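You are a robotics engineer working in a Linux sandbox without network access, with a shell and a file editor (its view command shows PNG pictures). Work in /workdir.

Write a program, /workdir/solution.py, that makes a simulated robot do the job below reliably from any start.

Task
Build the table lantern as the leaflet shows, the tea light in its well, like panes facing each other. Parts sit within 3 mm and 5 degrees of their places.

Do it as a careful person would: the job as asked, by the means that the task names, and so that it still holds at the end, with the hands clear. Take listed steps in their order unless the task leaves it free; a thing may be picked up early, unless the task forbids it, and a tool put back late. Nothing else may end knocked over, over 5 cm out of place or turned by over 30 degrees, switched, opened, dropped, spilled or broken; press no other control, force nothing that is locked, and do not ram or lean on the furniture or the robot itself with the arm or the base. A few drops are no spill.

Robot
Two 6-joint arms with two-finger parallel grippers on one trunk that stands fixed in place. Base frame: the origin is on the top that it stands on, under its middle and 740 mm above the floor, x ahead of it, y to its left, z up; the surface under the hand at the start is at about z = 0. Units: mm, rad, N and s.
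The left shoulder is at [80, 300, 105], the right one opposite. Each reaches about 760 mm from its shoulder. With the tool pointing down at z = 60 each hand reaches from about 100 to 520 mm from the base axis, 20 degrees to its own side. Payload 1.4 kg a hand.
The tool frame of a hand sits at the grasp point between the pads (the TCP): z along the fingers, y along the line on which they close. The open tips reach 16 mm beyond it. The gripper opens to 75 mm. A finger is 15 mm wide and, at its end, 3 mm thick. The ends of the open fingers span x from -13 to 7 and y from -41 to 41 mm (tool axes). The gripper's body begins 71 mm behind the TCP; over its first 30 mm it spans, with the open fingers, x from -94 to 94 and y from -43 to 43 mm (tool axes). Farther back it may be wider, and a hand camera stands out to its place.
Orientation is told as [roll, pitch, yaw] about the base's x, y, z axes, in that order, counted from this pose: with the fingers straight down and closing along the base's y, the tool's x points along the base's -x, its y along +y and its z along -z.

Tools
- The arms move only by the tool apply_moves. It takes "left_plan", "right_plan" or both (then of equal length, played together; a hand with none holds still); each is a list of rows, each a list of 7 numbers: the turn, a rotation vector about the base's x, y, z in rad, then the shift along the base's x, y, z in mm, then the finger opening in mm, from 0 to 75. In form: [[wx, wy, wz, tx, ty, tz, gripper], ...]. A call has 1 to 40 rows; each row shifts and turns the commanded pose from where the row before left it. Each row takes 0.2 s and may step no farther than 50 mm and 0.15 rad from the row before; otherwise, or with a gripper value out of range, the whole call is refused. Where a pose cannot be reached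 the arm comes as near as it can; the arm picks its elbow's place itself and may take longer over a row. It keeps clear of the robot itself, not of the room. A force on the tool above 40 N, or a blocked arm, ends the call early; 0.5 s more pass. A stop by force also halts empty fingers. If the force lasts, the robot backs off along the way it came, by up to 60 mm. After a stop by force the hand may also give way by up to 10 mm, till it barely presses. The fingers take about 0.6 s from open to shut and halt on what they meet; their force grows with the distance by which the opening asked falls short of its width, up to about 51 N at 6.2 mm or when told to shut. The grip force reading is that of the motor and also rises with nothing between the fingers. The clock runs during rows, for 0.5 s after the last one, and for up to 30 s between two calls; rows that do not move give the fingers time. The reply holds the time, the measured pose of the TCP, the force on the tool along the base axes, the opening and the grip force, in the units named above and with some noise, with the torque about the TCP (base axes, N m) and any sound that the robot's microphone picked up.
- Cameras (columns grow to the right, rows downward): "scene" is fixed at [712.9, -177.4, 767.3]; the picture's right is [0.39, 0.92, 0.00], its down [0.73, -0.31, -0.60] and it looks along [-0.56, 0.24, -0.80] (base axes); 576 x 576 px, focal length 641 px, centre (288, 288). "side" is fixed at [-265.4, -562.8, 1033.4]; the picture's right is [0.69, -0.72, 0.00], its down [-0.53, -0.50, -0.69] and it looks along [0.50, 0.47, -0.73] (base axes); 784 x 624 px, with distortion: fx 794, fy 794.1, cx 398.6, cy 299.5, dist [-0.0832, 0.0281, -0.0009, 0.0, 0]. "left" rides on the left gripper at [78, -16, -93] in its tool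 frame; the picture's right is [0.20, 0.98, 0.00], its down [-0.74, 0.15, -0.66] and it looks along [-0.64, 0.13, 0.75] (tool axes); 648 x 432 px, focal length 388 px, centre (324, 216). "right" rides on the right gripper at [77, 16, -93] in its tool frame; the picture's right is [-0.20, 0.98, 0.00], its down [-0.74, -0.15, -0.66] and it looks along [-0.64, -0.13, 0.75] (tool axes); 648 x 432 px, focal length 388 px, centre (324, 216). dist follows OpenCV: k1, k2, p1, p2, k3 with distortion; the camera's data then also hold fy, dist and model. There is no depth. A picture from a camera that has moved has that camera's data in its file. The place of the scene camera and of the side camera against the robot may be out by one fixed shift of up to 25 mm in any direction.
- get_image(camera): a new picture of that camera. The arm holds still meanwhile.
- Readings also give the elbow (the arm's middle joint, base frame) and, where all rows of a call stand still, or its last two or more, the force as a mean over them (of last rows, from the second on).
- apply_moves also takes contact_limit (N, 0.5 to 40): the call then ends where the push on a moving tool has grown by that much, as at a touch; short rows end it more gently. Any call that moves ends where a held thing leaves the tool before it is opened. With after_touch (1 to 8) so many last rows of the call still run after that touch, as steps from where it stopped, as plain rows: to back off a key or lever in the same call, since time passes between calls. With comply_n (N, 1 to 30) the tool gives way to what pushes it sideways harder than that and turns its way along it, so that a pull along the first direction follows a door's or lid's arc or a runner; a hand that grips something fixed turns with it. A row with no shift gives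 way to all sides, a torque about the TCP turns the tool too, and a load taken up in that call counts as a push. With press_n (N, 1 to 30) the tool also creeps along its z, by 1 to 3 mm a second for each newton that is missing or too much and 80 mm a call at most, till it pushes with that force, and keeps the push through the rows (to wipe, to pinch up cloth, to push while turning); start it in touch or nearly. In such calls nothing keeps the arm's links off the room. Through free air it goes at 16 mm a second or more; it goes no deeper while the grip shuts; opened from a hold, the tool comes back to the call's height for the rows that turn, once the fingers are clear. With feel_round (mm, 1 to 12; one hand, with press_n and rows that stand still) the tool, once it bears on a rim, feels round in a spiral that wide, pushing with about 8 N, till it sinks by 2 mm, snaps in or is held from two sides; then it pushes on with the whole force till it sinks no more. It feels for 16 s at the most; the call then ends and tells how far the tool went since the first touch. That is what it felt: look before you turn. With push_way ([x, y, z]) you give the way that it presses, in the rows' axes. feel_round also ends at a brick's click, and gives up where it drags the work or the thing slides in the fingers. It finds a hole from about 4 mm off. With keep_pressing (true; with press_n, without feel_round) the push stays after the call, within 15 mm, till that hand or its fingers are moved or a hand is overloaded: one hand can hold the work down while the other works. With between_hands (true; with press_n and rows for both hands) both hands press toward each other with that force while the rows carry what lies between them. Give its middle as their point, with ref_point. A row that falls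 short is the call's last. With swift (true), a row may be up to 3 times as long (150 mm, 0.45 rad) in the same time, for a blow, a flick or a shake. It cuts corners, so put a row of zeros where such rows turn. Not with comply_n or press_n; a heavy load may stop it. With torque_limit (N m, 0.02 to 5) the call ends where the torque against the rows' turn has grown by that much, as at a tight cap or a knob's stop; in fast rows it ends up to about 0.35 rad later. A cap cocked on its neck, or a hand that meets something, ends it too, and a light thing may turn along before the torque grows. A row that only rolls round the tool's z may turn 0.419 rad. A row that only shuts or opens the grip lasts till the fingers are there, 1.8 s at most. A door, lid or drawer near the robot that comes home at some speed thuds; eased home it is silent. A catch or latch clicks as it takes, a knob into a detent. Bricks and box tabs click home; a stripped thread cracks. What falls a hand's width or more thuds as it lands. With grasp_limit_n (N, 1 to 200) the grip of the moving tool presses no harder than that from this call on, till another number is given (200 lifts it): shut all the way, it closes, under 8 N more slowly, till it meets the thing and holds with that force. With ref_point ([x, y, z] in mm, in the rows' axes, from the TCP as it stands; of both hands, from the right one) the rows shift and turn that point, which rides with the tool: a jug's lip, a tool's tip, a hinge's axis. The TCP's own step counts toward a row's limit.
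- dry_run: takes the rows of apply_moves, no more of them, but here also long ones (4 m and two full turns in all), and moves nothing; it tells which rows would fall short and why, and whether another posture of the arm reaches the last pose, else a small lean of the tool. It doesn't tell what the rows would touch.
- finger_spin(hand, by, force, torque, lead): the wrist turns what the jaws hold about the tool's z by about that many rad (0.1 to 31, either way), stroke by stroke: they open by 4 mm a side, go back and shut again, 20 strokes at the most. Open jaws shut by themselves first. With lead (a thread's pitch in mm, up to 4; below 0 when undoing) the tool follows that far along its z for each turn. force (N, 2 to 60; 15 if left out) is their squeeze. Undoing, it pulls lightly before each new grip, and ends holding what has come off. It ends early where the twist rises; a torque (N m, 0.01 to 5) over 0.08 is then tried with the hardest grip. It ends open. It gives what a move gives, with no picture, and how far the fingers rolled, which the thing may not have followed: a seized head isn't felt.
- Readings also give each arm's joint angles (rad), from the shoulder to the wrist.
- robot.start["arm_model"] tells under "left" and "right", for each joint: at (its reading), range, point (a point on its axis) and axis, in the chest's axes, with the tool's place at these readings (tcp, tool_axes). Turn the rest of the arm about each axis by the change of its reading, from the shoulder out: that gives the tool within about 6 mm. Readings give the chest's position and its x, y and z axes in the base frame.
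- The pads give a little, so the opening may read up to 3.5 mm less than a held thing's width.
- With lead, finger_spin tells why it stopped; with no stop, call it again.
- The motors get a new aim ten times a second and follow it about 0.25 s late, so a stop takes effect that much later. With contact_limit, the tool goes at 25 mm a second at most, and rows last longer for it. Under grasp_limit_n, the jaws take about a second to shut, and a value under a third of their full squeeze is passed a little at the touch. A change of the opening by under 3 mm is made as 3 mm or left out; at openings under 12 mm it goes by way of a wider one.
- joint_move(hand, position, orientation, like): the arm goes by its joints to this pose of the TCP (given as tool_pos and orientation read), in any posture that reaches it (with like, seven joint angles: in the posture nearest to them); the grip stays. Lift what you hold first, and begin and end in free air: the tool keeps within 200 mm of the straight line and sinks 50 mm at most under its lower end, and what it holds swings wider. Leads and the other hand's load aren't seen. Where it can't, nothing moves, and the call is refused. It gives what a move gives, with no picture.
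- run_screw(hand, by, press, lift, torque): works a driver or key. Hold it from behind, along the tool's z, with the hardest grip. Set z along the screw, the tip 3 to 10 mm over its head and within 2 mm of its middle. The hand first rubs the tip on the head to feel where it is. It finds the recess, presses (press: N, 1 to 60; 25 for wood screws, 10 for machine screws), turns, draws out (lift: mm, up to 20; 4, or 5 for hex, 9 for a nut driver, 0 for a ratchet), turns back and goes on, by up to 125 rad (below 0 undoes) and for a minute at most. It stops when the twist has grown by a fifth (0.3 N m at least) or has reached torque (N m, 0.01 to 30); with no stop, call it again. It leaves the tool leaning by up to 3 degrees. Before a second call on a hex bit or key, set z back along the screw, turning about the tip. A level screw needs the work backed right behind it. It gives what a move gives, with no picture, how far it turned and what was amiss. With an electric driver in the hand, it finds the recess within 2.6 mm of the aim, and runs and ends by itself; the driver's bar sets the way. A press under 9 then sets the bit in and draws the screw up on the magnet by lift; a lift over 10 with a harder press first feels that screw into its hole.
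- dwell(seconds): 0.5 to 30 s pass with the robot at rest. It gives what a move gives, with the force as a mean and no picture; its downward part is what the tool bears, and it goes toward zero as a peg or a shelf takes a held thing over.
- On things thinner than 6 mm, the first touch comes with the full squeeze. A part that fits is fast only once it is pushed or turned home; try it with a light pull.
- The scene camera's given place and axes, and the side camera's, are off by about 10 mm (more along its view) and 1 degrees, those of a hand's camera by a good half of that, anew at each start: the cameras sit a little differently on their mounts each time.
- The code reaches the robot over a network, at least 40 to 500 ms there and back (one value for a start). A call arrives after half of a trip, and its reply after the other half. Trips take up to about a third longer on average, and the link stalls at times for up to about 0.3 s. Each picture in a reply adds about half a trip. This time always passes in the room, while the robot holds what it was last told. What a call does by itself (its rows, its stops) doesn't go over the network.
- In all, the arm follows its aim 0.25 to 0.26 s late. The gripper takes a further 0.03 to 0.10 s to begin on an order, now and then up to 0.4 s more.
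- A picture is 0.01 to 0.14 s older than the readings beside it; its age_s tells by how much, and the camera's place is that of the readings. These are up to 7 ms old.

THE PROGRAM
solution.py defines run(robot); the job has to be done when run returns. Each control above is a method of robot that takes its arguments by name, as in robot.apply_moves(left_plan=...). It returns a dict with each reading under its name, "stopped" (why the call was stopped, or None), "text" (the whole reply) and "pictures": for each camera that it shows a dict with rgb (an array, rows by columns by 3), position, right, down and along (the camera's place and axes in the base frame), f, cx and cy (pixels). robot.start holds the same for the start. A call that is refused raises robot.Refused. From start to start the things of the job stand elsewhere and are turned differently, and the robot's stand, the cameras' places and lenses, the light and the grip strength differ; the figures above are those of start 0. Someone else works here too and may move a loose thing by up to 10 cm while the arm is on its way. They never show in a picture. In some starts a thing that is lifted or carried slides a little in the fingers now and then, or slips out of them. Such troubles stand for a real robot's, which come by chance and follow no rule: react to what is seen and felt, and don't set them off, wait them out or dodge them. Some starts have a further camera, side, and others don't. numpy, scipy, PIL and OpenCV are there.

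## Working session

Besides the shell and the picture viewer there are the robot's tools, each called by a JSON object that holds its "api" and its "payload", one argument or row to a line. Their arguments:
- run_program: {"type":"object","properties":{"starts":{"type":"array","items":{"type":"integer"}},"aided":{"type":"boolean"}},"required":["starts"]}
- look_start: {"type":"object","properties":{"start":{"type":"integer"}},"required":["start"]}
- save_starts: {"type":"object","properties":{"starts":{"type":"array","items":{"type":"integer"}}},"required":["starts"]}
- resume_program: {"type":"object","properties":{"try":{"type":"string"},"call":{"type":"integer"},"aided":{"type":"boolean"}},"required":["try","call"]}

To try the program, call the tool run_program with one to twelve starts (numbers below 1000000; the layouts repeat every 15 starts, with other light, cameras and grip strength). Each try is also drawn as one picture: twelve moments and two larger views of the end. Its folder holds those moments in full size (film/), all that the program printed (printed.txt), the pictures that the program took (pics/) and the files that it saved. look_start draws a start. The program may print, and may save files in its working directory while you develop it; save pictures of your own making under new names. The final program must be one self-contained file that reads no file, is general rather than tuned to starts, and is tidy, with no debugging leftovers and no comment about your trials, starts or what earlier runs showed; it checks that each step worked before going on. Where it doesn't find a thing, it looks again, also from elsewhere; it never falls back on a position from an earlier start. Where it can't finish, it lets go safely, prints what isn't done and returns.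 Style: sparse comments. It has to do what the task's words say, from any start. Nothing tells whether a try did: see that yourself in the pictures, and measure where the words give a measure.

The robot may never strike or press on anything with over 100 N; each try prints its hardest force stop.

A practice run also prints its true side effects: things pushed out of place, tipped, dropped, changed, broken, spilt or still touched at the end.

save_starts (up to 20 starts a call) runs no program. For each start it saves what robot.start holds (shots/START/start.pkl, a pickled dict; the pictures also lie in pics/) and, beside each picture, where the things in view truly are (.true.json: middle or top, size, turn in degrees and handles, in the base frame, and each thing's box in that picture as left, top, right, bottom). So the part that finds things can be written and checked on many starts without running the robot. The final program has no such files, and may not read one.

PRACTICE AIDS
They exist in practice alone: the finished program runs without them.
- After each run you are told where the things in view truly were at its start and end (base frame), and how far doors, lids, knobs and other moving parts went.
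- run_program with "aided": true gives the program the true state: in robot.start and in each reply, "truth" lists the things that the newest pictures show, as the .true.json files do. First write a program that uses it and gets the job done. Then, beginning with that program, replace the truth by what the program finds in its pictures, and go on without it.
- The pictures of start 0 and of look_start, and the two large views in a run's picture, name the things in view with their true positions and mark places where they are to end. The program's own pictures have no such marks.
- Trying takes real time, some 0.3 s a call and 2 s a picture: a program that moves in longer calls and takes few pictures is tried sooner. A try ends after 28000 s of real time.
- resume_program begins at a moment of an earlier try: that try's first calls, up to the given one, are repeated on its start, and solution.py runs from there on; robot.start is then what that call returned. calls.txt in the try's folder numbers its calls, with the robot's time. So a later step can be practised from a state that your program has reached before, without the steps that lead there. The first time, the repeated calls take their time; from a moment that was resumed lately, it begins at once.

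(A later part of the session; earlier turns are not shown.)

```bash
cd /workdir/dev && cat src/d_match.py src/e_belief.py
```

```text
# ---------------------------------------------------------------- pictures

TABLE_COLOUR = np.array([100, 115, 84], np.float32)


def likeness(colours, stuff, pale=0.0):
    """How much each colour looks like a material, from 0 to 1; pale allows for shade and gloss."""
    r, g, b = np.moveaxis(np.asarray(colours, np.float32) + 5, -1, 0)
    warm, deep = np.log(r / g), np.log(g / b)
    if stuff == "table":
        return ramp(-warm, 0.0, 0.08) * ramp(deep, 0.0, 0.1)
    if stuff == "wood":
        return ramp(warm + pale, 0.03, 0.14) * ramp(deep + pale, 0.12, 0.26)
    if stuff == "birch":
        return likeness(colours, "wood", pale) * ramp(3 * pale - warm, -0.31, -0.25)
    if stuff == "yellow":
        return ramp(warm + pale, 0.03, 0.14) * ramp(deep + 7 * pale, 0.6, 0.85)
    if stuff == "red":
        return ramp(warm - deep + 2 * pale, 0.05, 0.25) * ramp(warm + 1.5 * pale, 0.15, 0.3)
    if stuff == "blue":
        return ramp(1.5 * pale - deep, 0.05, 0.2) * ramp(1.5 * pale - warm, 0.05, 0.2)
    if stuff == "white":
        return ramp(warm + pale / 3, -0.08, 0.0) * ramp(-deep, -0.5, -0.36) * ramp(g, 50, 85)
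    return ramp(-np.abs(deep - warm), -0.36, -0.2) * ramp(-g, -150, -110) * ramp(-warm, -0.36, -0.26)


def sample(image, uv):
    flat = uv.reshape(len(uv), -1, 2).astype(np.float32)
    values = cv2.remap(image, flat, None, cv2.INTER_LINEAR, borderMode=cv2.BORDER_REPLICATE)
    return values.reshape(uv.shape[:-1] + image.shape[2:])


class Picture:
    def __init__(self, data):
        self.f = data["f"]
        self.centre = np.array([data["cx"], data["cy"]]) - 0.5
        axes = np.array([data["right"], data["down"], data["along"]]).T
        self.told = pose(Rotation.from_matrix(axes).as_matrix(), data["position"])
        self.rgb = cv2.GaussianBlur(np.asarray(data["rgb"], np.float32), (0, 0), 0.6)
        self.size = np.array(self.rgb.shape[1::-1])

    def table_colours(self):
        colours = self.rgb[::12, ::12].reshape(-1, 3)
        r, g, b = colours.T
        return colours[(r < 1.02 * g) & (b < 0.9 * g) & (g > 40)]

    def project(self, P):
        return self.f * P[..., :2] / np.maximum(P[..., 2:], 1.0) + self.centre

    def shows(self, P, border=3):
        uv = self.project(P)
        return (P[..., 2] > 15) & (uv > border).all(-1) & (uv < self.size - 1 - border).all(-1)

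    def contrast(self, C, inside, outside, width):
        """For sets of points: how much of their outline has the one mask within and the other without."""
        uv = self.project(C)
        hull = np.take_along_axis(uv, (uv @ circle(1, 0, 12)[:, :2].T).argmax(1)[..., None], 1)[:, :, None]
        side = np.roll(hull, -1, 1) - hull
        length = norm(side, axis=3) + 1e-6
        on, out = hull + side * np.linspace(0.1, 0.9, 5)[:, None], side[..., ::-1] * [width, -width] / length[..., None]
        return (sample(inside, on - out) * sample(outside, on + out) * length).mean(2).sum(1) / length.sum((1, 2))


class Stretches:
    """The visible edges of a shape at a pose in the camera's axes, cut into short stretches."""

    def __init__(self, picture, shape, T, blockers, step=12.0):
        eye = inv(T)[:3, 3]
        E = shape.edges
        to_eye = eye - (E[:, :3] + E[:, 3:6]) / 2
        facing = np.einsum("nkj,nj->kn", E[:, 6:12].reshape(-1, 2, 3), to_eye) / norm(to_eye, axis=1)
        (first, second), frontal = facing > 0, facing[0] > 0.3
        glancing = (facing.max(0) < 0.18) & (E[:, 12] == CREASE)
        use = np.flatnonzero(np.choose(E[:, 12].astype(int), [first | second, frontal, first ^ second, frontal]))
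        way = E[use, 3:6] - E[use, :3]
        pixels = norm(np.cross(way, to_eye[use]), axis=1) / (to_eye[use] ** 2).sum(1) * picture.f
        counts = np.clip(np.round(pixels / step), 1, 24).astype(int)
        index, parts = np.repeat(use, counts), np.repeat(counts, counts)
        order = np.arange(len(index)) - np.repeat(np.cumsum(counts) - counts, counts)
        way = np.repeat(way, counts, 0) / parts[:, None]
        P = E[index, :3] + way * (order[:, None] + 0.5)
        C = apply(T, P)
        along = picture.project(apply(T, P + way / 2)) - picture.project(apply(T, P - way / 2))
        length = norm(along, axis=1)
        keep = np.flatnonzero(picture.shows(C, 5) & (length > 2.5))
        keep = keep[~shape.hides(eye, P[keep], -0.12)]
        for other, U, grow in blockers:
            keep = keep[~other.hides(inv(U)[:3, 3], apply(inv(U), C[keep]), grow)]
        uv = picture.project(C)
        along /= np.maximum(length, 1e-6)[:, None]
        out = np.c_[-along[:, 1], along[:, 0]] * np.where(first[index], 1, -1)[:, None]
        kind = np.where((first ^ second)[index] & (E[index, 12] != RIM), OUTLINE, E[index, 12])

        # A crease right beside another edge can't be told from it.
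        gap = uv[keep][None] - uv[keep][:, None]
        beside = ((np.abs((gap * out[keep][:, None]).sum(2)) < 3.5) & (norm(gap, axis=2) < step)
                  & (np.abs(along[keep] @ along[keep].T) > 0.98) & (index[keep][None] != index[keep][:, None]))
        keep = keep[~(beside.any(1) & (kind[keep] == CREASE))]

        self.picture = picture
        self.P, self.uv, self.along, self.out = P[keep], uv[keep], along[keep], out[keep]
        self.length, self.kind, self.index = length[keep], kind[keep], index[keep]
        self.stuff = E[self.index, 13].astype(int)
        faint = (self.kind == CREASE) | glancing[self.index]
        self.worth = np.sqrt(np.minimum(self.length / step, 1)) * np.where(faint, 0.4, 1.0)

    def slopes(self, T):
        """Offsets of the stretches along their normals at pose T, and how they change with a nudge."""
        C = apply(T, self.P)
        across = np.c_[self.out, -(self.out * C[:, :2]).sum(1) / C[:, 2]] * (self.picture.f / C[:, 2:])
        across = across @ T[:3, :3]
        return ((self.picture.project(C) - self.uv) * self.out).sum(1), np.c_[np.cross(self.P, across), across]

    def search(self, reach, most=6):
        """The likeliest colour steps on each normal: their offsets and weights."""
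        span = int(reach.max()) + 4
        offsets = np.arange(-span, span + 1.0)
        sideways = np.linspace(-0.33, 0.33, 5) * np.minimum(self.length, 14)[:, None]
        uv = (self.uv[:, None, None] + self.out[:, None, None] * offsets[:, None, None]
              + (self.along[:, None] * sideways[..., None])[:, None])
        profile = sample(self.picture.rgb, uv).mean(2)
        change = profile[:, 2:] - profile[:, :-2]
        steep = norm(change, axis=2)
        before, mid, after = steep[:, 1:-3], steep[:, 2:-2], steep[:, 3:-1]
        inner, outer = (profile[:, :-6] + profile[:, 1:-5] * 3) / 4, (profile[:, 6:] + profile[:, 5:-1] * 3) / 4
        contrast = mid / (norm(profile[:, 3:-3], axis=2) + 40)
        weight = contrast ** 2 / (contrast ** 2 + 0.05 ** 2) * (0.7 + 0.3 * ramp(contrast, 0.05, 0.25))
        inside, outside = np.zeros_like(weight), np.zeros_like(weight)
        kind = self.kind[:, None]
        for s in np.unique(self.stuff):
            rows = self.stuff == s
            inside[rows] = likeness(inner[rows], STUFFS[s], 0.1)
            outside[rows] = likeness(outer[rows], STUFFS[s], 0.1 * (kind[rows] == CREASE))
        darker = change[:, 2:-2].sum(2) < 0
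        weight *= (0.1 + 0.9 * inside) * np.select(
            [kind == RIM, kind == CREASE, kind == PRINT],
            [darker * (1 - 0.7 * likeness(outer, "table") * ramp(outer[..., 1], 60, 90)), 0.1 + 0.9 * outside,
             change[:, 2:-2, 2] > 0], 1 - 0.3 * outside)
        weight *= (mid >= before) & (mid > after) & (np.abs(offsets[3:-3]) <= reach[:, None])
        where = offsets[3:-3] + np.clip((after - before) / np.maximum(2 * (2 * mid - before - after), 1e-6), -0.5, 0.5)
        best = np.argsort(-weight, axis=1)[:, :most]
        self.found, self.weight = np.take_along_axis(where, best, 1), np.take_along_axis(weight, best, 1)

    def pull(self, offsets, width):
        """For given offsets: how well each stretch is borne out, and the way to its colour step."""
        miss = self.found - offsets[..., None]
        fit = self.weight * np.exp(-0.5 * (miss / width) ** 2)
        best = fit.argmax(-1)[..., None]
        return np.take_along_axis(fit, best, -1)[..., 0], np.take_along_axis(miss, best, -1)[..., 0]


class Match:
    """The pose of a shape in a picture, near a guess with a given covariance."""

    def __init__(self, picture, shape, guess, cov, blockers=(), tries=240):
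        self.T, self.support, self.share, self.size = guess, 0.0, 0.0, 0.0
        self.guess, self.stiff = guess, np.linalg.inv(cov)
        for stage in range(4):
            edges = Stretches(picture, shape, self.T, blockers)
            self.size = edges.worth.sum()
            if len(edges.P) < 6:
                self.support = self.share = 0.0
                return
            J = edges.slopes(self.T)[1]
            sigma = np.sqrt(np.einsum("ni,ij,nj->n", J, cov, J))
            edges.search(np.clip(3 * sigma + 3, 4, (45, 12, 4, 4)[stage]), 6 if stage < 2 else 3)
            before = self.T
            if stage < 2:
                self.T = self.T @ nudge(self.best_draw(edges, J, cov, tries // (1 + stage)))
            self.settle(edges)
            if stage and np.abs(J @ between(before, self.T)).max() < 1:
                break

    def score(self):
        return self.support - 0.35 * self.size

    def best_draw(self, edges, J, cov, tries):
        """Draws poses that each meet a few colour steps exactly and keeps the best supported one."""
        home = between(self.T, self.guess)
        x, S = np.tile(home, (tries, 1)), np.tile(cov, (tries, 1, 1))
        odds = edges.weight[:, 0] * edges.worth / np.sqrt(np.bincount(edges.index)[edges.index]) + 1e-9
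        for i in RNG.choice(len(J), (12, tries), p=odds / odds.sum()):
            gain = np.einsum("hij,hj->hi", S, J[i])
            var = (gain * J[i]).sum(1) + 0.5
            miss = edges.found[i] - (J[i] * x).sum(1)[:, None]
            chance = np.cumsum(edges.weight[i] ** 2 * np.exp(-0.4 * miss ** 2 / var[:, None]), 1)
            pick = (chance < (RNG.random(tries) * (chance[:, -1] + 0.03))[:, None]).sum(1)
            gain *= (pick < miss.shape[1])[:, None]
            x += gain * (miss[np.arange(tries), pick % miss.shape[1]] / var)[:, None]
            S -= gain[:, :, None] * gain[:, None] / var[:, None, None]
        x[0] = 0

        def merit(x, width):
            return edges.pull(x @ J.T, width)[0] @ edges.worth - 0.3 * (((x - home) @ self.stiff) * (x - home)).sum(1)

        x = x[np.argsort(-merit(x, 1.8))[:16]]
        for width in (2.5, 1.8, 1.2, 1.0):
            fit, miss = edges.pull(x @ J.T, width)
            fit = fit * edges.worth * 2
            A = (J.T * fit[:, None]) @ J + self.stiff
            x += np.linalg.solve(A, ((fit * miss) @ J - (x - home) @ self.stiff)[..., None])[..., 0]
        return x[merit(x, 0.9).argmax()]

    def settle(self, edges):
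        # Stretches of one edge share their error, so a long edge counts less than its length.
        trust = edges.worth / (0.3 ** 2 + 0.15 ** 2 * np.bincount(edges.index)[edges.index])
        for width in (1.3, 1.0, 0.8, 0.8):
            offsets, J = edges.slopes(self.T)
            fit, miss = edges.pull(offsets, width)
            self.info = (J.T * fit * trust) @ J
            drive = (fit * trust * miss) @ J
            step = np.linalg.solve(self.info + self.stiff, drive + self.stiff @ between(self.T, self.guess))
            self.T, self.drive = self.T @ nudge(step), drive - self.info @ step
        self.edges, self.fit, self.miss = edges, fit, miss
        self.support = fit @ edges.worth
        self.share = self.support / self.size


# ---------------------------------------------------------------- the estimate

LIFT = 32.0
HOVER = 20.0


class Unknown:
    """A pose or a vector whose error the filter tracks."""

    def __init__(self, belief, value, cov):
        self.belief, self.value = belief, value
        self.span = slice(len(belief.cov), len(belief.cov) + len(cov))
        belief.cov = block_diag(belief.cov, cov)
        belief.unknowns.append(self)
        self.prior = cov

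    def shift(self, step):
        if self.value.ndim == 1:
            self.value = self.value + step
            return
        # A pose's error is counted in its own axes, so the covariance has to turn against them.
        F, cov = adjoint(inv(nudge(step))), self.belief.cov
        cov[self.span] = F @ cov[self.span]
        cov[:, self.span] = cov[:, self.span] @ F.T
        self.value = self.value @ nudge(step)

    def loosen(self, cov):
        self.belief.cov[self.span, self.span] += cov

    def fade(self, keep, cov):
        """Keeps only a share of what was known, and fills up with the given uncertainty."""
        self.belief.cov[self.span] *= keep
        self.belief.cov[:, self.span] *= keep
        self.loosen(cov * (1 - keep ** 2))

    def reset(self, value, cov):
        self.value, self.prior = value, cov
        self.fade(0, cov)


class Belief:
    def __init__(self):
        self.cov, self.unknowns = np.zeros((0, 0)), []

    def fuse(self, H, info, drive):
        """Takes in a measurement of H times the errors, given in information form."""
        cross = self.cov @ H.T
        gain = cross @ np.linalg.inv(np.eye(len(H)) + info @ H @ cross)
        self.cov -= gain @ info @ cross.T
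        self.cov = (self.cov + self.cov.T) / 2
        step = gain @ drive
        for unknown in self.unknowns:
            unknown.shift(step[unknown.span])


class Body:
    """Something that rides on a parent (the table if None) at an uncertain offset."""

    def __init__(self, belief, parent, offset, cov):
        self.belief, self.parent, self.offset = belief, parent, Unknown(belief, offset, cov)

    def pose(self):
        return self.parent.pose() @ self.offset.value if self.parent else self.offset.value

    def slope(self):
        if self.parent:
            H = adjoint(inv(self.offset.value)) @ self.parent.slope()
        else:
            H = np.zeros((6, len(self.belief.cov)))
        H[:, self.offset.span] += np.eye(6)
        return H

    def seen_from(self, other):
        """The pose in the other's axes, and how it depends on the errors."""
        T = inv(other.pose()) @ self.pose()
        return T, self.slope() - adjoint(inv(T)) @ other.slope()

    def move_to(self, parent):
        self.offset.value, H = self.seen_from(parent) if parent else (self.pose(), self.slope())
        self.parent = parent
        F = np.eye(len(self.belief.cov))
        F[self.offset.span] = H
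        self.belief.cov = F @ self.belief.cov @ F.T


class Seat:
    """A place for a part on a body, or on the table if None; mouth: how high above it the part is free."""

    def __init__(self, body, offset, mouth):
        self.body, self.offset, self.mouth = body, offset, mouth

    def pose(self):
        return self.body.pose() @ self.offset if self.body else self.offset

    def jolt(self, share):
        if self.body:
            self.body.offset.loosen(self.body.unrest * share ** 2)

    def turned_like(self, part):
        return max(self.pose() @ part.kind.turns, key=lambda T: (T * part.pose())[:3, :3].sum())

    def offset_of(self, part):
        """How far the foot of a part is beside its way in, and how high above the seat."""
        points, T, U = part.kind.shape.points, part.pose(), self.turned_like(part)
        heights = apply(U, points)[:, 2]
        foot = np.zeros((1, 3)) if part.kind is LIGHT else points[heights < heights.min() + 1]
        off = apply(T, foot) - apply(U, foot)
        return norm(off[:, :2], axis=1).max(), off[:, 2].mean()

    def way_out(self, part):
        return max(self.mouth + HOVER, LIFT) - self.offset_of(part)[1]

    def holds(self, part):
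        D, middle = inv(self.turned_like(part)) @ part.pose(), part.kind.shape.middle
        angle = tilt_of(D) if part.kind is LIGHT else norm(rotvec(D[:3, :3]))
        return norm(apply(D, middle) - middle) < 2.5 and angle < 4 * DEG


class Part(Body):
    """seat: its last place; unrest: how far it may have shifted unseen; lost: the last good look didn't show it;
    unsure: it has shifted in the fingers, as only that hand has seen; tried: the arms and grasps used so far;
    votes: while its kind is open, how much speaks for each.
    """

    def __init__(self, belief, kind, seat=Seat(None, place(z=-500), 0), cov=spread(1, 1)):
        super().__init__(belief, seat.body, seat.offset, cov)
        self.kind, self.seat, self.unrest, self.lost = kind, seat, 2 * cov, seat.body is None
        self.done, self.unsure, self.misses, self.votes, self.tried = False, False, 0, {}, []

    def middle(self):
        return apply(self.pose(), self.kind.shape.middle)

    def about_middle(self, cov):
        """The covariance of its pose for motions about its middle, in the table's axes."""
        return in_axes(cov, place(*-self.middle()) @ self.pose())

    def points(self):
        return apply(self.pose(), self.kind.shape.points)

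    def balls(self):
        return carry(self.pose(), self.kind.shape.balls)

    def root(self):
        return self.parent if isinstance(self.parent, Part) else self

    def held(self):
        return self.root().parent is not None

    def missing(self):
        return self.lost or self.root().lost
```

```bash
cd /workdir/dev && cat src/f_arm.py src/g_space.py
```

```text
# ---------------------------------------------------------------- arms

def read_pose(reply, side):
    return pose(Rotation.from_euler("xyz", reply[side + "_orientation"]).as_matrix() @ DOWN, reply[side + "_tool_pos"])


class Chain:
    """The nominal kinematics of an arm."""

    AXES = (2, 1, 1, 1, 0, 2)

    def __init__(self, model, chest):
        points, axes = np.array(model["point"])[JOINTS] + chest, np.array(model["axis"])[JOINTS]
        tool = pose(Rotation.from_matrix(np.transpose(model["tool_axes"])).as_matrix(), np.add(model["tcp"], chest))
        wrist = points[5] + axes[5] * ((points[4] - points[5]) @ axes[5])
        self.foot = np.r_[points[0, :2], 0]
        self.lengths = norm([points[2] - points[1], points[3] - points[2], wrist - points[3]], axis=1)
        self.shoulder = np.array([norm(points[1, :2] - points[0, :2]), 0, points[1, 2]])
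        self.links = [self.foot, self.shoulder, *np.outer(self.lengths, UP), np.zeros(3)]
        self.reach = -apply(inv(tool), wrist)
        q = self.solve(tool)
        signs = np.sign([F[:3, k] @ axis for F, k, axis in zip(self.frames(q), self.AXES, axes)])
        room = (np.array(model["range"])[JOINTS] - np.array(model["at"])[JOINTS, None]) * signs[:, None]
        self.low, self.high = q + room.min(1), q + room.max(1)

    def frames(self, q):
        """The poses of the six links and the tool, for any stack of joint angles."""
        T, out = np.eye(4), []
        for j, k in enumerate(self.AXES):
            S = np.broadcast_to(place(*self.links[j]), q.shape[:-1] + (4, 4)).copy()
            a, b = (k + 1) % 3, (k + 2) % 3
            S[..., a, a] = S[..., b, b] = np.cos(q[..., j])
            S[..., b, a] = np.sin(q[..., j])
            S[..., a, b] = -S[..., b, a]
            T = T @ S
            out.append(T)
        return out + [T @ place(*self.reach)]

    def tool(self, q):
        return self.frames(q)[-1]

    def solve(self, T):
        upper, fore, drop = self.lengths
        x, y, z = np.moveaxis(T[..., :3, 3] - T[..., :3, :3] @ self.reach - self.foot, -1, 0)
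        turn = np.arctan2(y, x)
        c, s = np.cos(turn)[..., None], np.sin(turn)[..., None]
        ahead, across = c * T[..., 0, :3] + s * T[..., 1, :3], c * T[..., 1, :3] - s * T[..., 0, :3]
        pitch = np.arctan2(ahead[..., 2], T[..., 2, 2]) % (2 * np.pi)
        r, z = np.hypot(x, y) - self.shoulder[0] - drop * np.sin(pitch), z - self.shoulder[2] - drop * np.cos(pitch)
        elbow = np.arccos(np.clip((r * r + z * z - upper ** 2 - fore ** 2) / (2 * upper * fore), -1, 1))
        lift = np.arctan2(r, z) - np.arctan2(fore * np.sin(elbow), upper + fore * np.cos(elbow))
        return np.stack([turn, lift, elbow, pitch - lift - elbow, -np.arcsin(np.clip(across[..., 2], -1, 1)),
                         np.arctan2(across[..., 0], across[..., 1])], -1)

    def room(self, q):
        """The angle left to the nearest joint limit or singular posture."""
        limits = np.minimum(q - self.low, self.high - q).min(-1)
        return np.minimum(limits, np.minimum(0.4 * (q[..., 2] - 0.25), 0.7 * (1.35 - np.abs(q[..., 4]))))

    def jacobian(self, q):
        *links, T = self.frames(q)
        axes = np.array([F[:3, k] for F, k in zip(links, self.AXES)])
        levers = T[:3, 3] - np.array([F[:3, 3] for F in links])
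        return np.vstack([(axes @ T[:3, :3]).T, (np.cross(axes, levers) @ T[:3, :3]).T])


# Per joint, in degrees: zero error, gain error, sag and play; their usual size and their spread.
JOINT_ERROR = np.array([[0] * 6, [0] * 6, [0, 0.3, 0.4, 2.9, 0, 0], [0.14, 0.04, 0.02, 0.02, 0.1, 0.04]])
JOINT_DOUBT = np.array([[0.7, 0.7, 0.7, 2.8, 2.8, 2.8], [0.2] * 6, [0.01, 0.2, 0.3, 2, 0.01, 0.01], [0.05] * 6])
STICK = np.array([4, 9, 4, 4, 5, 5]) * 1e-3
LEVER = np.array([400, 400, 330, 240, 200, 170.0])
WOBBLE = spread(0.12, 0.5)
OPEN = 75.0
LINK_BALLS = [np.array(balls, float) for balls in (
    [(0, 0, 35, 50), (20, 0, 105, 48)],
    [(0, 0, z, 40) for z in np.linspace(60, 264, 5)],
    [(58 * t - 58, 0, 14 + 238 * t, 38) for t in np.linspace(0, 0.8, 5)],
    [(0, 0, 0, 48), (0, 0, 74, 44), (-65, 0, 74, 42), (-50, 0, 30, 40)])]


def stride(way):
    """About how far the hand travels for a change of the joint angles."""
    return norm(way * LEVER, axis=-1)


def carry(F, balls):
    """Balls (centre, radius) that ride on a pose, or on a stack of poses."""
    centres = balls[:, :3] @ np.swapaxes(F[..., :3, :3], -1, -2) + F[..., None, :3, 3]
    return np.concatenate([centres, balls[:, 3:] + 0 * centres[..., :1]], -1)


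def apart(first, second):
    return (cdist(first[:, :3], second[:, :3]) - first[:, 3:] - second[:, 3]).min()


class Arm:
    """An arm with its errors: where the hand truly is for the joint angles that the motors read."""

    def __init__(self, robot, belief, side):
        self.robot, self.side = robot, side
        self.chain = Chain(robot.start["arm_model"][side], robot.start["chest position"])
        self.command = read_pose(robot.start, side)
        self.q = self.first_q = self.chain.solve(self.command)
        self.play = np.zeros(6)
        self.gap = self.opening = float(np.clip(robot.start[side + "_finger_gap"], 0, OPEN))
        self.stand = Body(belief, None, place(*self.chain.foot), spread((0.5, 0.9, 0.8), (13, 8, 5)))
        self.joints = Unknown(belief, JOINT_ERROR.ravel() * DEG, np.diag((JOINT_DOUBT.ravel() * DEG) ** 2))
        self.hand = Body(belief, Body(belief, self, place(z=-1), spread(0.3, 1.2)), place(), WOBBLE)
        self.plate = np.array([[*self.chain.foot + (0, y, 10), 58] for y in (-100, -50, 50, 100)])
        self.lens = Picture(robot.start["pictures"][side])
        self.greens = TABLE_COLOUR[None]
        self.mount = inv(self.command) @ self.lens.told
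        self.camera = Body(belief, self.hand, self.mount, spread(0.5, (4, 4, 7)))

    def terms(self, q):
        moments = np.zeros_like(q)
        weights = np.sin(np.cumsum(q[..., 1:4], -1)) * [1.22, 0.69, 0.165]
        moments[..., 3:0:-1] = np.cumsum(weights[..., ::-1], -1)
        return np.stack(np.broadcast_arrays(1.0, q - self.first_q, moments, -self.play), -2)

    def bias(self, q):
        return (self.terms(q) * self.joints.value.reshape(4, 6)).sum(-2)

    def origin(self):
        return self.stand.pose() @ place(*-self.chain.foot)

    def tip(self):
        return self.hand.parent.offset.value @ self.hand.offset.value

    def pose(self):
        return self.origin() @ self.chain.tool(self.q + self.bias(self.q))

    def slope(self):
        H = adjoint(inv(self.pose()) @ self.stand.pose()) @ self.stand.slope()
        J = self.chain.jacobian(self.q + self.bias(self.q))
        H[:, self.joints.span] = np.hstack([J * term for term in self.terms(self.q)])
        return H

    def solve(self, T):
        """The readings at which the hand truly has this pose."""
        true = self.chain.solve(inv(self.origin()) @ T @ inv(self.tip()))
        return true - self.bias(true - self.bias(true))

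    def posture(self, q):
        """The balls that fill the links, and the pose of the hand."""
        origin = self.origin()
        frames = [origin @ F for F in self.chain.frames(q + self.bias(q))]
        return np.concatenate([carry(F, b) for F, b in zip(frames, LINK_BALLS)], -2), frames[-1] @ self.tip()

    def gripper(self, gap):
        return hand_balls(round(gap), tuple(self.mount[:3, 3]))

    def sense(self, reading, aims=()):
        """Takes in a new reading; the aims on the way tell on which side of its play each joint lies."""
        travelled = 0.0
        for aim, slack in [(aim, 2 * STICK) for aim in aims] + [(self.chain.solve(reading), 0)]:
            way = np.clip(self.q, aim - slack, aim + slack) - self.q
            self.q, self.play = self.q + way, np.clip(self.play + way / 0.002, -1, 1)
            travelled += stride(way)
        self.unsettle(np.exp(-travelled / 120))

    def unsettle(self, keep):
        self.hand.offset.value = nudge(between(place(), self.hand.offset.value) * keep)
        self.hand.offset.fade(keep, WOBBLE)

    def picture(self):
        picture = Picture(self.robot.get_image(camera=self.side)["pictures"][self.side])
        if len(self.greens) == 1:
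            self.mount = inv(read_pose(self.robot.dwell(seconds=0.5), self.side)) @ picture.told
        self.sense(picture.told @ inv(self.mount))
        # The table top serves as the reference that takes out this camera's colour cast.
        self.greens = np.vstack([self.greens, picture.table_colours()])[-8000:]
        picture.rgb *= TABLE_COLOUR / np.median(self.greens, 0)
        return picture

    def send(self, aims, **options):
        """Commands these joint angles in turn."""
        rows = []
        for T in self.chain.tool(np.clip(aims, self.chain.low + 0.002, self.chain.high - 0.002)):
            turn, shift = rotvec(T[:3, :3] @ self.command[:3, :3].T), (T - self.command)[:3, 3]
            count = int(max(norm(turn) / 0.14, norm(shift) / 45)) + 1
            rows += [np.r_[turn / count, shift / count, self.opening].round(6).tolist()] * count
            self.command = T
        for first in range(0, len(rows), 40):
            try:
                reply = self.robot.apply_moves(**{self.side + "_plan": rows[first:first + 40]}, **options)
            except self.robot.Refused as refusal:
                reply = {**self.robot.dwell(seconds=0.5), "stopped": f"refused, {refusal}"}
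            reading, self.gap = read_pose(reply, self.side), reply[self.side + "_finger_gap"]
            trouble = reply["stopped"] or next((key for key in reply if "out of reach" in key), None)
            if trouble:
                self.sense(reading)
                self.command = reading
                raise Failed(f"the {self.side} arm stopped: {trouble}")
        self.sense(reading, aims)

    def lead(self):
        return self.chain.solve(self.command) - self.q

    def true_up(self):
        """In free air a joint trails its command by its friction. More than that is an error in the record of it."""
        excess = self.lead() - self.play * STICK
        self.command = self.chain.tool(self.q + self.lead() - excess * (1 if np.abs(excess).max() > 0.05 else 0.15))

    def fingers(self, opening, **options):
        if opening != self.opening:
            self.opening = opening
            self.send([self.q + self.lead()] * 2, **options)

    def relax(self):
        """Takes the lead out of the command, so that the hand neither pushes nor creeps."""
        self.send([self.q + np.clip(self.lead(), -STICK, STICK) / 4])

    def line(self, start, goal, step):
        way = between(start, goal)
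        rows = int(np.ceil(max(norm(way[3:]), 250 * norm(way[:3]), 0.01) / step))
        return self.solve(np.array([start @ nudge(way * t) for t in np.linspace(0, 1, rows + 1)]))

    def glide(self, goal, step=6.0):
        """Moves the hand straight to a pose, each joint led by its friction. That also bounds the push."""
        path = self.line(self.hand.pose(), goal, step)
        if self.chain.room(path[1:]).min() < min(-0.01, self.chain.room(self.q) - 0.01):
            raise Failed(f"the {self.side} arm can't reach that far")
        way = np.diff(path, axis=0)
        sign, lead = np.sign(way), self.lead()
        ahead = sign * np.clip(sign * lead, 0.7 * STICK, 2.5 * STICK)
        self.send(path[1:] + np.where(np.abs(way) * len(way) > 6e-4, ahead, np.clip(lead, -STICK, STICK) / 2))


# ---------------------------------------------------------------- free space

MARGIN = 20.0
WIDE_MARGIN = 38.0
MAST = np.array([(0, 0, 20, 58)] + [(-10, 0, z, 46) for z in range(70, 700, 50)], float)


def steps(a, b, length):
    return np.linspace(a, b, int(stride(b - a) / length) + 2)


class Space:
    """What an arm has to keep clear of. hand: the balls of its gripper and load; floor: the hand's least height."""

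    def __init__(self, arm, hand, boxes, balls, floor):
        self.arm, self.hand, self.balls = arm, hand, balls
        self.floor = min(floor, (carry(arm.hand.pose(), hand) @ [0, 0, 1, -1]).min() - MARGIN - 5)
        poses = np.array([inv(T) for T, _ in boxes], np.float32)
        self.axes, self.shifts = poses[:, :3, :3].transpose(1, 2, 0), poses[:, :3, 3].T[:, None]
        self.halves = np.array([half for _, half in boxes], np.float32).T[:, None]

    def clearance(self, Q, **allowances):
        return self.clearances(Q, **allowances).min(1)

    def clearances(self, Q, fingers=0.0, load=0.0):
        """Per posture, the distance to loose things and to all else; fingers and load count as so much farther off."""
        links, T = self.arm.posture(Q)
        hand = carry(T, self.hand)
        hand[..., 3] -= fingers * (self.hand[:, 3] < 6) + load * (self.hand[:, 3] == LOAD_BALL)
        moving = np.concatenate([links[:, 3:], hand], 1)
        P = moving[..., :3].reshape(-1, 3).astype(np.float32)
        to_boxes = np.sqrt((np.maximum(np.abs(P @ self.axes + self.shifts) - self.halves, 0) ** 2).sum(0).min(1))
        to_balls = (cdist(P, self.balls[:, :3]) - self.balls[:, 3]).min(1)
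        loose, fixed = (np.reshape([to_boxes, np.minimum(to_balls, P[:, 2])], (2, len(Q), -1)) - moving[..., 3]).min(2)
        bulk, trunk = hand[:, self.hand[:, 3] > 9, None], links[:, None, :7]
        own = norm(bulk[..., :3] - trunk[..., :3], axis=3) - bulk[..., 3] - trunk[..., 3] + 8
        height = (hand[..., 2] - hand[..., 3]).min(1) - self.floor
        return np.c_[loose, np.min([fixed, own.min((1, 2)), height, 300 * self.arm.chain.room(Q)], 0)]

    def route(self, start, goal):
        """Joint angles to pass on a free way, from two random trees; None if there is none."""
        ends = np.array([start, goal])
        tight, margins = self.clearances(ends) - 2, np.array([WIDE_MARGIN, MARGIN])

        def reach(a, b):
            Q = steps(a, b, 12)
            need = np.minimum((tight + 0.2 * stride(Q[:, None] - ends)[..., None]).min(1), margins)
            for first in range(1, len(Q), 12):
                blocked = np.flatnonzero((self.clearances(Q[first:first + 12]) < need[first:first + 12]).any(1))
                if len(blocked):
                    return Q[first + blocked[0] - 1], False
            return b, True

        def grow(tree, target):
            branch = tree[stride(np.array([branch[-1] for branch in tree]) - target).argmin()]
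            end, arrived = reach(branch[-1], target)
            tree.append(branch + [end])
            return arrived

        trees = [[start]], [[goal]]
        for k in range(700):
            if grow(trees[k % 2], trees[1 - k % 2][-1][-1]):
                path = trees[0][-1] + trees[1][-1][-2::-1]
                break
            margins = np.maximum(margins - 0.1, MARGIN)
            above = place(*RNG.normal([0, 0, 70], [30, 30, 40])) @ self.arm.posture(ends[k % 2])[1]
            anywhere = RNG.normal(start + (goal - start) * RNG.random(), 0.25 + k / 1000)
            target = RNG.normal(self.arm.solve(above), 0.1) if RNG.random() < 0.5 else anywhere
            grow(trees[k % 2], np.clip(target, self.arm.chain.low + 0.1, self.arm.chain.high - 0.1))
        else:
            return None
        for _ in range(50 if len(path) > 2 else 0):
            i, j = np.sort(RNG.choice(len(path) - 1, 2, replace=False))
            a, b = (path[k] + (path[k + 1] - path[k]) * RNG.random() for k in (i, j))
            if reach(a, b)[1]:
                path = path[:i + 1] + [a, b] + path[j + 1:]
        return path

    def travel(self, goal, short=0.0):
        """Goes there, or to so far short of it, on a free way: slowly near things and at both ends."""
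        free = self.arm.chain.room(goal) > 0 and self.clearance(goal[None], fingers=9, load=99)[0] > -5
        path = self.route(self.arm.q, goal) if free else None
        if path is None:
            raise Failed(f"no free way for the {self.arm.side} arm")
        Q = np.vstack([steps(a, b, 8) for a, b in zip(path, path[1:])])
        lengths = stride(np.diff(Q, axis=0, prepend=Q[:1]))
        gone = np.cumsum(lengths)
        if gone[-1] < short + 12:
            return
        Q, lengths, gone = (values[gone <= gone[-1] - short] for values in (Q, lengths, gone))
        pace = np.minimum(np.clip(self.clearance(Q), 10, 34), 6 + 3 * np.sqrt(np.minimum(gone, gone[-1] - gone)))
        time = np.cumsum(lengths / pace)
        ticks = np.linspace(0, time[-1], int(time[-1]) + 2)
        aims = np.transpose([np.interp(ticks, time, angles) for angles in Q.T])
        self.arm.send(aims[1:] + np.clip(3 * np.diff(aims, axis=0), -STICK, STICK))
        self.arm.true_up()
```

```bash
cd /workdir/dev && cat src/h_view.py src/i_world.py
```

```text
# ---------------------------------------------------------------- seeing

ON_TABLE = spread((0.05, 0.05, 5), (7, 7, 0.05))
SWINGS = (-70, -55, -40, -26, -13, 13, 26, 40, 55, 70)
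FALLEN = spread(6, 6)
HIGHEST_REST = 30.0


class Links:
    """An arm's links, as something that hides things."""

    def __init__(self, balls):
        self.balls = balls

    def hides(self, eye, P, grow):
        rays, centres = P - eye, self.balls[:, :3] - eye
        along, length = rays @ centres.T, (rays * rays).sum(1)[:, None]
        t = np.clip(along / length, 0, 1)
        return ((centres * centres).sum(1) - 2 * t * along + t * t * length < (self.balls[:, 3] + grow) ** 2).any(1)


def unhidden(eye, P, blockers):
    keep = np.arange(len(P))
    for shape, T, grow in blockers:
        keep = keep[~shape.hides(apply(inv(T), eye), apply(inv(T), P[keep]), grow)]
    return keep


class View:
    """One picture from a hand camera, and what it tells about the parts."""

    def __init__(self, world, arm):
        self.world, self.belief, self.arm, self.picture = world, world.belief, arm, arm.picture()

    def blockers(self, but=None):
        own = hand_shape(round(self.arm.gap)), self.arm.hand.pose(), 1.0
        return [own] + self.world.blockers(but, self.world.other(self.arm))

    def colours(self, P, but=None):
        """Which of the points are in sight, and their colours."""
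        camera = self.arm.camera.pose()
        C = apply(inv(camera), P)
        seen = np.flatnonzero(self.picture.shows(C))
        seen = seen[unhidden(camera[:3, 3], P[seen], self.blockers(but))]
        columns, rows = self.picture.project(C[seen]).round().astype(int).T
        return seen, self.picture.rgb[rows, columns]

    def match(self, part, extra=0.0, slide=0.0, swing=0.0):
        """Matches a part where it should be, or where it is after a slide and a swing in the fingers."""
        back, H = inv(self.arm.camera.pose()), part.seen_from(self.arm.camera)[1]
        pad = part.parent.pose() @ place(*PAD) if swing else place()
        T = back @ place(z=-slide) @ pad @ nudge([0, swing * DEG, 0, 0, 0, 0]) @ inv(pad) @ part.pose()
        blockers = [(shape, back @ U, grow) for shape, U, grow in self.blockers(part)]
        cov = H @ self.belief.cov @ H.T + spread(0.1, 0.2) + extra
        matches = [Match(self.picture, kind.shape, T, cov, blockers) for kind in part.votes or [part.kind]]
        best = max(matches, key=Match.score)
        best.rivals = dict(zip(part.votes, matches))
        return best

    def fuse(self, body, match):
        T, H = body.seen_from(self.arm.camera)
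        share = np.linalg.inv(np.eye(6) + match.info @ spread(0.06, 0.12))
        self.belief.fuse(H, share @ match.info, share @ (match.drive - match.info @ between(match.T, T)))

    def find_fingers(self):
        """The open fingers show how the camera sits on the hand."""
        T, H = self.arm.hand.seen_from(self.arm.camera)
        match = Match(self.picture, finger_outline(self.arm.gap), T, H @ self.belief.cov @ H.T, tries=600)
        if match.share > 0.6:
            self.fuse(self.arm.hand, match)
        return match.share > 0.6

    def track(self, part, wary):
        match = self.match(part)
        if match.size < 6:
            return
        if wary or match.share < 0.6:
            slides = (-12, 0, 9, 18, 27) if part.held() else (0,)
            guesses = [self.match(part, part.unrest, slide) for slide in slides]
            if part.held() and match.share < 0.45 and max(guess.share for guess in guesses) < 0.6:
                swung = (self.match(part, part.unrest, slide, swing) for slide in (0, 14) for swing in SWINGS)
                guesses += [guess for guess in swung if guess.support > 25]
            wide = max(guesses, key=Match.score)
            if wide.share > 0.6 and wide.support > 12 and wide.score() > match.score() + 1.5 + match.support * (
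                    0.03 if part.held() else 0.15):
                jump = between(part.seen_from(self.arm.camera)[0], wide.T)
                part.offset.loosen(part.unrest + np.outer(jump, jump))
                match = wide
                part.unsure |= distance(place(), nudge(jump)) > 4
        if match.share > 0.55 and (match.support > 12 or not part.lost):
            self.fuse(part, match)
            part.lost, part.misses = False, 0
            part.unsure &= part.parent is self.arm.hand
            for kind, rival in match.rivals.items():
                part.votes[kind] += rival.support
        elif match.size > 15 and match.share < 0.3:
            part.misses += 1
            if not part.done or part.misses > 2:
                part.lost, part.done = True, False

    def masks(self, part):
        """Where the part's colour shows but not on a known part, and where the table or other known parts show."""
        picture, stuff = self.picture, part.kind.shape.stuff
        alike, unlike = np.zeros((2, *picture.rgb.shape[:2]), np.float32)
        for other in self.world.parts:
            for *_, points in () if other.missing() else other.kind.shape.solids:
                C = apply(inv(self.arm.camera.pose()) @ other.pose(), points)
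                if C[:, 2].min() > 15:
                    outline = cv2.convexHull(picture.project(C).round().astype(np.int32))
                    cv2.fillConvexPoly(alike if other.kind.shape.stuff == stuff else unlike, outline, 1)
        inside = (likeness(picture.rgb, stuff) * (1 - alike)).astype(np.float32)
        return inside, np.maximum(likeness(picture.rgb, "table"), 0.7 * unlike * (1 - inside)).astype(np.float32)

    def guesses(self, part, masks, fallen):
        """Poses at which the part's outline runs around its colour: flat on the table, or fallen in any way."""
        kind, picture, camera = part.kind, self.picture, self.arm.camera.pose()
        pixels = np.argwhere((masks[0] > 0.6) & (cv2.blur(masks[1], (61, 61)) > 0.1))[:, ::-1]
        rays = np.c_[(pixels - picture.centre) / picture.f, np.ones(len(pixels))] @ camera[:3, :3].T
        spots = camera[:2, 3] + rays[:, :2] * (camera[2, 3] - 25) / np.maximum(-rays[:, 2:], 0.01)
        spots = spots[(np.abs(spots - [330, 0]) < [400, 560]).all(1)]
        if len(spots) < 150:
            return []

        def merit(ways, width):
            C = carry(inv(camera) @ kind.lying(ways), kind.shape.corners)
            return picture.contrast(C, *blurred, width)

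        count, free = 4000, np.array([1, fallen, fallen, 1, 1, fallen])
        ways = RNG.uniform(-1, 1, (count, 6)) * [np.pi, np.pi, np.pi, 40, 40, HIGHEST_REST] * free
        ways[:, 1] += RNG.choice(kind.rests, count)
        ways[:, 3:] = np.c_[ways[:, 3:5] + RNG.choice(spots, count), np.abs(ways[:, 5])]
        for width, count in ((9, 200), (5, 100), (2.5, 60)):
            blurred = [cv2.GaussianBlur(mask, (0, 0), width) for mask in masks]
            merits = merit(ways, width)
            ways, merits = (values[np.argsort(-merits)[:count]] for values in (ways, merits))
            for _ in range(50 if fallen else 15):
                size = width * RNG.uniform(0.2, 1.5, (count, 1))
                tried = ways + RNG.normal(0, [0.02, 0.03, 0.02, 1, 1, 1], ways.shape) * free * size
                tried[:, 5] = np.clip(tried[:, 5], 0, HIGHEST_REST)
                gains = merit(tried, width) - merits
                ways[gains > 0], merits = tried[gains > 0], merits + np.maximum(gains, 0)
        poses = []
        for T in kind.lying(ways[np.argsort(-merits)])[:(merits > max(0.15, 0.6 * merits.max())).sum()]:
            axis = np.outer([0, 2], kind.shape.middle)
            if all(np.abs(apply(T, axis) - apply(U, axis)).max() > 14 for U in poses):
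                poses.append(T)
        return poses[:10 if fallen else 5]

    def plausible(self, part):
        """Whether the part is clear of the others, and the table shows just where the part leaves it open."""
        shape, back = part.kind.shape, inv(part.pose())
        P = apply(part.pose(), shape.middle + lattice(0.42 * np.ptp(shape.points, axis=0), 10))
        P[:, 2] = part.points()[:, 2].min()
        seen, colours = self.colours(P, part)
        hidden = shape.hides(apply(back, self.arm.camera.pose()[:3, 3]), apply(back, P[seen]))
        others = [other for other in self.world.parts if other.root() is not part and not other.missing()]
        table = likeness(colours, "table") > 0.5
        in_sight = len(seen) > len(P) * (0.05 if any(other.parent is part for other in self.world.parts) else 0.3)
        return (in_sight and (hidden & table).mean() < 0.05 and (hidden | table).mean() > 0.8
                and all(apart(part.balls(), other.balls()) > -14 for other in others))

    def search(self, part):
        """Looks for a lost part, with whatever stands in it, all over the table."""
        before, masks = (part.parent, part.offset.value), self.masks(part)
        members = [other for other in self.world.parts if other.parent is part]
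        best = 0.62, None, None, None
        for fallen in (False, True)[:1 + bool(part.tried)]:
            for T in self.guesses(part, masks, fallen):
                if members:
                    T = max(T @ part.kind.turns, key=lambda U: U[:3, 0] @ before[1][:3, 0])
                part.parent, part.offset.value, part.lost = None, T, False
                match = self.match(part, part.about_middle(FALLEN if fallen else 4 * ON_TABLE))
                part.offset.value = self.arm.camera.pose() @ match.T
                matches = [self.match(each) for each in [part] + members]
                share = sum(m.support for m in matches) / (sum(m.size for m in matches) + 1) - 0.05 * fallen
                whole = self.picture.shows(apply(match.T, part.kind.shape.points)).mean() > 0.6
                if whole and min(share, matches[0].share) > best[0] and self.plausible(part):
                    best = share, part.offset.value if fallen else T, matches[0], fallen
                part.parent, part.offset.value, part.lost = *before, True
        _, T, match, fallen = best
        if match:
            part.parent, part.offset.value, part.lost = None, T, False
            part.unrest = part.about_middle(FALLEN if fallen else ON_TABLE)
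            part.offset.reset(T, part.about_middle(spread((0.1, 0.1, 20), (60, 60, 0.1)) + 9 * FALLEN * fallen))
            self.fuse(part, match)
            part.seat = Seat(None, part.pose(), 0)


# ---------------------------------------------------------------- the work table

TALLEST = 150.0
PATCHES = [(400, 210), (330, 40), (200, -20), (170, -160), (470, 80), (430, 370), (260, -320), (90, -100)]


class World:
    """The arms and the parts, as far as they are known."""

    def __init__(self, robot):
        self.belief = belief = Belief()
        self.arms = [Arm(robot, belief, side) for side in HANDS]
        self.parts = [Part(belief, kind) for kind in (FRAME, ROOF, BASE, POST_HOLDER, PANE_HOLDER, LIGHT)]
        self.frame, self.roof, self.base, post_holder, pane_holder, self.light = self.parts
        posts = [Part(belief, POST, Seat(post_holder, place(*corner * 32, 11), TENON),
                      spread((0.4, 0.4, 1.5), (0.5, 0.5, 0.2))) for corner in CORNERS]
        self.panes = [Part(belief, STAR, Seat(pane_holder, place(0, y, 10), 14),
                           spread((2.5, 0.3, 0.7), (1, 0.6, 0.2))) for y in (-67.5, -22.5, 22.5, 67.5)]
        for pane in self.panes:
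            pane.votes = {STAR: 0.0, HEART: 0.0}
        self.parts += posts + self.panes
        self.far_side = 470.0
        self.floor = TALLEST

    def other(self, arm):
        return self.arms[arm is self.arms[0]]

    def blockers(self, but, arm, q=None):
        """What may hide a part: the other parts and an arm."""
        links, T = arm.posture(arm.q if q is None else q)
        parts = [(part.kind.shape, part.pose(), 0.8) for part in self.parts if part is not but and not part.root().lost]
        return [(Links(links), place(), 0), (hand_shape(round(arm.gap), tuple(arm.mount[:3, 3])), T, 2.0), *parts]

    def hand(self, arm, gap=None):
        """The balls of a gripper and its load, or of the empty gripper at the given gap."""
        loads = [carry(part.offset.value, part.kind.shape.balls) for part in self.parts if part.parent is arm.hand]
        return np.vstack([arm.gripper(arm.gap)] + loads) if gap is None else arm.gripper(gap)

    def balls(self, arm, q, hand):
        links, T = arm.posture(q)
        balls = np.concatenate([links, carry(T, hand)], -2).reshape(-1, 4)
        # The robot keeps its arms apart by their readings, which are off.
        return balls + np.outer(ramp(balls[:, 3], LOAD_BALL, 38), [0, 0, 0, 18])

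    def space(self, arm, gap=None, but=None, alone=False, also=()):
        boxes = [(part.pose() @ place(*middle), half) for part in self.parts for middle, half in part.kind.shape.boxes
                 if part is not but and not part.held()]
        # The leaflet stands behind the kit and slopes away.
        boxes.append((pose(rot([0, 0.4, 0]), [self.far_side, 0, 0]) @ place(200, 0, 150), (200, 340, 160)))
        other = self.other(arm)
        balls = [MAST, arm.plate, other.plate, *also, self.balls(other, other.q, self.hand(other))[:2 if alone else None]]
        return Space(arm, self.hand(arm, gap), boxes, np.vstack(balls), self.floor)

    def look(self, arm, wary=()):
        """Updates all parts in sight; the wary ones may well have shifted."""
        view = View(self, arm)
        for part in sorted(self.parts, key=lambda part: (part.root() is not part, part in wary)):
            part.offset.loosen(part.unrest * 0.01 ** 2)
            if part.root() is part or not part.root().lost:
                view.track(part, part in wary)
        for part in self.parts:
            if part.lost and not part.held():
                view.search(part)

    def view(self, arm, points, distance, steep, across=None, blockers=None, also=()):
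        """Takes a camera to where it sees the points well, if possible across another line of sight."""
        count, target, mount = 12000, points.mean(0), arm.camera.offset.value
        x, y, _ = target - arm.chain.foot
        heading, lean, roll, far = RNG.uniform([-1.7, -0.6, -2, 0.8], [1.7, 1.2, 2, 2], (count, 4)).T
        R = tool_axes(np.arctan2(y, x) + heading, lean, roll)
        sight = R @ mount[:3, :3] @ [0.02, -0.17, 0.985]
        tools = pose(R, target - sight * far[:, None] * distance - R @ mount[:3, 3])
        Q = arm.solve(tools)
        cost = 2 * np.abs(np.arcsin(-sight[:, 2]) - steep * DEG) + 2 * np.abs(far - 1) + stride(Q - arm.q) / 1500
        if across is not None:
            cost += 1.5 * (sight[:, :2] @ across[:2] / norm(across[:2]) / norm(sight[:, :2], axis=1)) ** 2
        lowest = carry(tools, np.array([[0, 0, 16, 0], [*mount[:3, 3], 30]])) @ [0, 0, 1, -1]
        order = np.flatnonzero((arm.chain.room(Q) > 0.1) & (lowest.min(1) > max(self.floor, 45) + MARGIN))
        order, space, free = order[np.argsort(cost[order])], self.space(arm, also=also), []
        for batch in np.split(order, np.arange(200, len(order), 200)):
            if len(batch) and len(free) < 50:
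                free += list(batch[space.clearance(Q[batch]) > MARGIN + 4])[:50]
        blockers = blockers or self.blockers(None, self.other(arm))
        for k in free:
            camera = tools[k] @ mount
            shown = points[arm.lens.shows(apply(inv(camera), points), 15)]
            fingers = hand_shape(round(arm.gap)), tools[k], 1.0
            cost[k] -= 5 * len(unhidden(camera[:3, 3], shown, blockers + [fingers])) / len(points)
        for k in sorted(free, key=lambda k: cost[k])[:3]:
            with contextlib.suppress(Failed):
                return self.space(arm).travel(Q[k])
        raise Failed(f"the {arm.side} camera can't get a view")

    def park(self, arm):
        x, y, _ = arm.chain.foot
        self.space(arm).travel(arm.solve(pose(tool_axes(np.sign(y) * 0.4, 0.4), [x + 290, 1.4 * y, 240])))

    def rise(self, arm):
        """Straight up, till the hand is above everything."""
        T = arm.hand.pose()
        x, y, _ = T[:3, 3] - arm.chain.foot
        leans = rot(np.outer([0.28, 0.0, 0.5], [y, -x, 0]) / np.hypot(x, y))
        Q = arm.solve(pose(leans @ T[:3, :3], [*T[:2, 3], TALLEST + 45]))
        if T[2, 3] < TALLEST + 35:
            self.space(arm).travel(Q[np.minimum(arm.chain.room(Q), 0.05).argmax()])

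    def scan(self, arm, spot, wary=()):
        with contextlib.suppress(Failed):
            self.park(self.other(arm))
        with contextlib.suppress(Failed):
            self.view(arm, lattice((80, 80, 0), 54) + spot, RNG.uniform(280, 330), RNG.uniform(48, 62))
            arm.fingers(OPEN)
            self.look(arm, wary)

    def survey(self):
        """Finds all parts, and with them the errors of both arms."""
        for arm in self.arms:
            self.rise(arm)
            arm.fingers(OPEN)
            self.park(arm)
        for arm in self.arms:
            if not any(View(self, arm).find_fingers() for _ in range(3)):
                raise Failed(f"the {arm.side} camera doesn't show its fingers")
            for x, y in PATCHES[:4]:
                self.scan(arm, (x, y * np.sign(arm.chain.foot[1]), 20))
        self.find(self.parts)
        self.sort_panes()
        for unknown in self.belief.unknowns:
            unknown.loosen(unknown.prior * 0.04 ** 2)

    def sort_panes(self):
        """Looks at the panes till it is clear which two are stars and which are hearts."""
        for arm in self.arms[::-1] * 3:
            leads = np.array([pane.votes[STAR] - pane.votes[HEART] for pane in self.panes])
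            if (leads > 8).sum() == (leads < -8).sum() == 2:
                break
            self.scan(arm, self.panes[0].root().middle())
        for k, kind in zip(np.argsort(leads), (HEART, HEART, STAR, STAR)):
            self.panes[k].kind, self.panes[k].votes = kind, {}

    def find(self, needed):
        """Looks for missing parts where they last were, then all over the table."""
        for part, arm in itertools.product(self.parts, self.arms * 2):
            if part.parent is arm.hand and (part.lost or part.unsure):
                with contextlib.suppress(Failed):
                    across = part.middle() - arm.camera.pose()[:3, 3]
                    self.view(self.other(arm), part.points(), 260, RNG.uniform(20, 40), across, self.blockers(part, arm))
                    self.look(self.other(arm), [part])
        eyes = [arm for arm in self.arms if all(part.parent is not arm.hand for part in self.parts)]
        last = [part.middle() for part in self.parts if part.lost and part.middle()[2] > 0][:2]
        tour = [(arm, spot) for spot in last for arm in sorted(eyes, key=lambda arm: norm(arm.chain.foot - spot))]
        tour += [(arm, (x, y * np.sign(arm.chain.foot[1]), 20)) for arm in eyes * 2 for x, y in PATCHES]
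        for arm, spot in tour:
            if any(part.lost and not part.held() for part in self.parts):
                self.floor = TALLEST
                with contextlib.suppress(Failed):
                    self.rise(arm)
                    self.rise(self.other(arm))
                self.scan(arm, spot)
        self.floor = -50.0
        self.far_side = max(part.points()[:, 0].max() for part in self.parts if part.parent is None) + 15
        for part in needed:
            if part.missing():
                raise Failed(f"can't find the {part.kind.name}")
```

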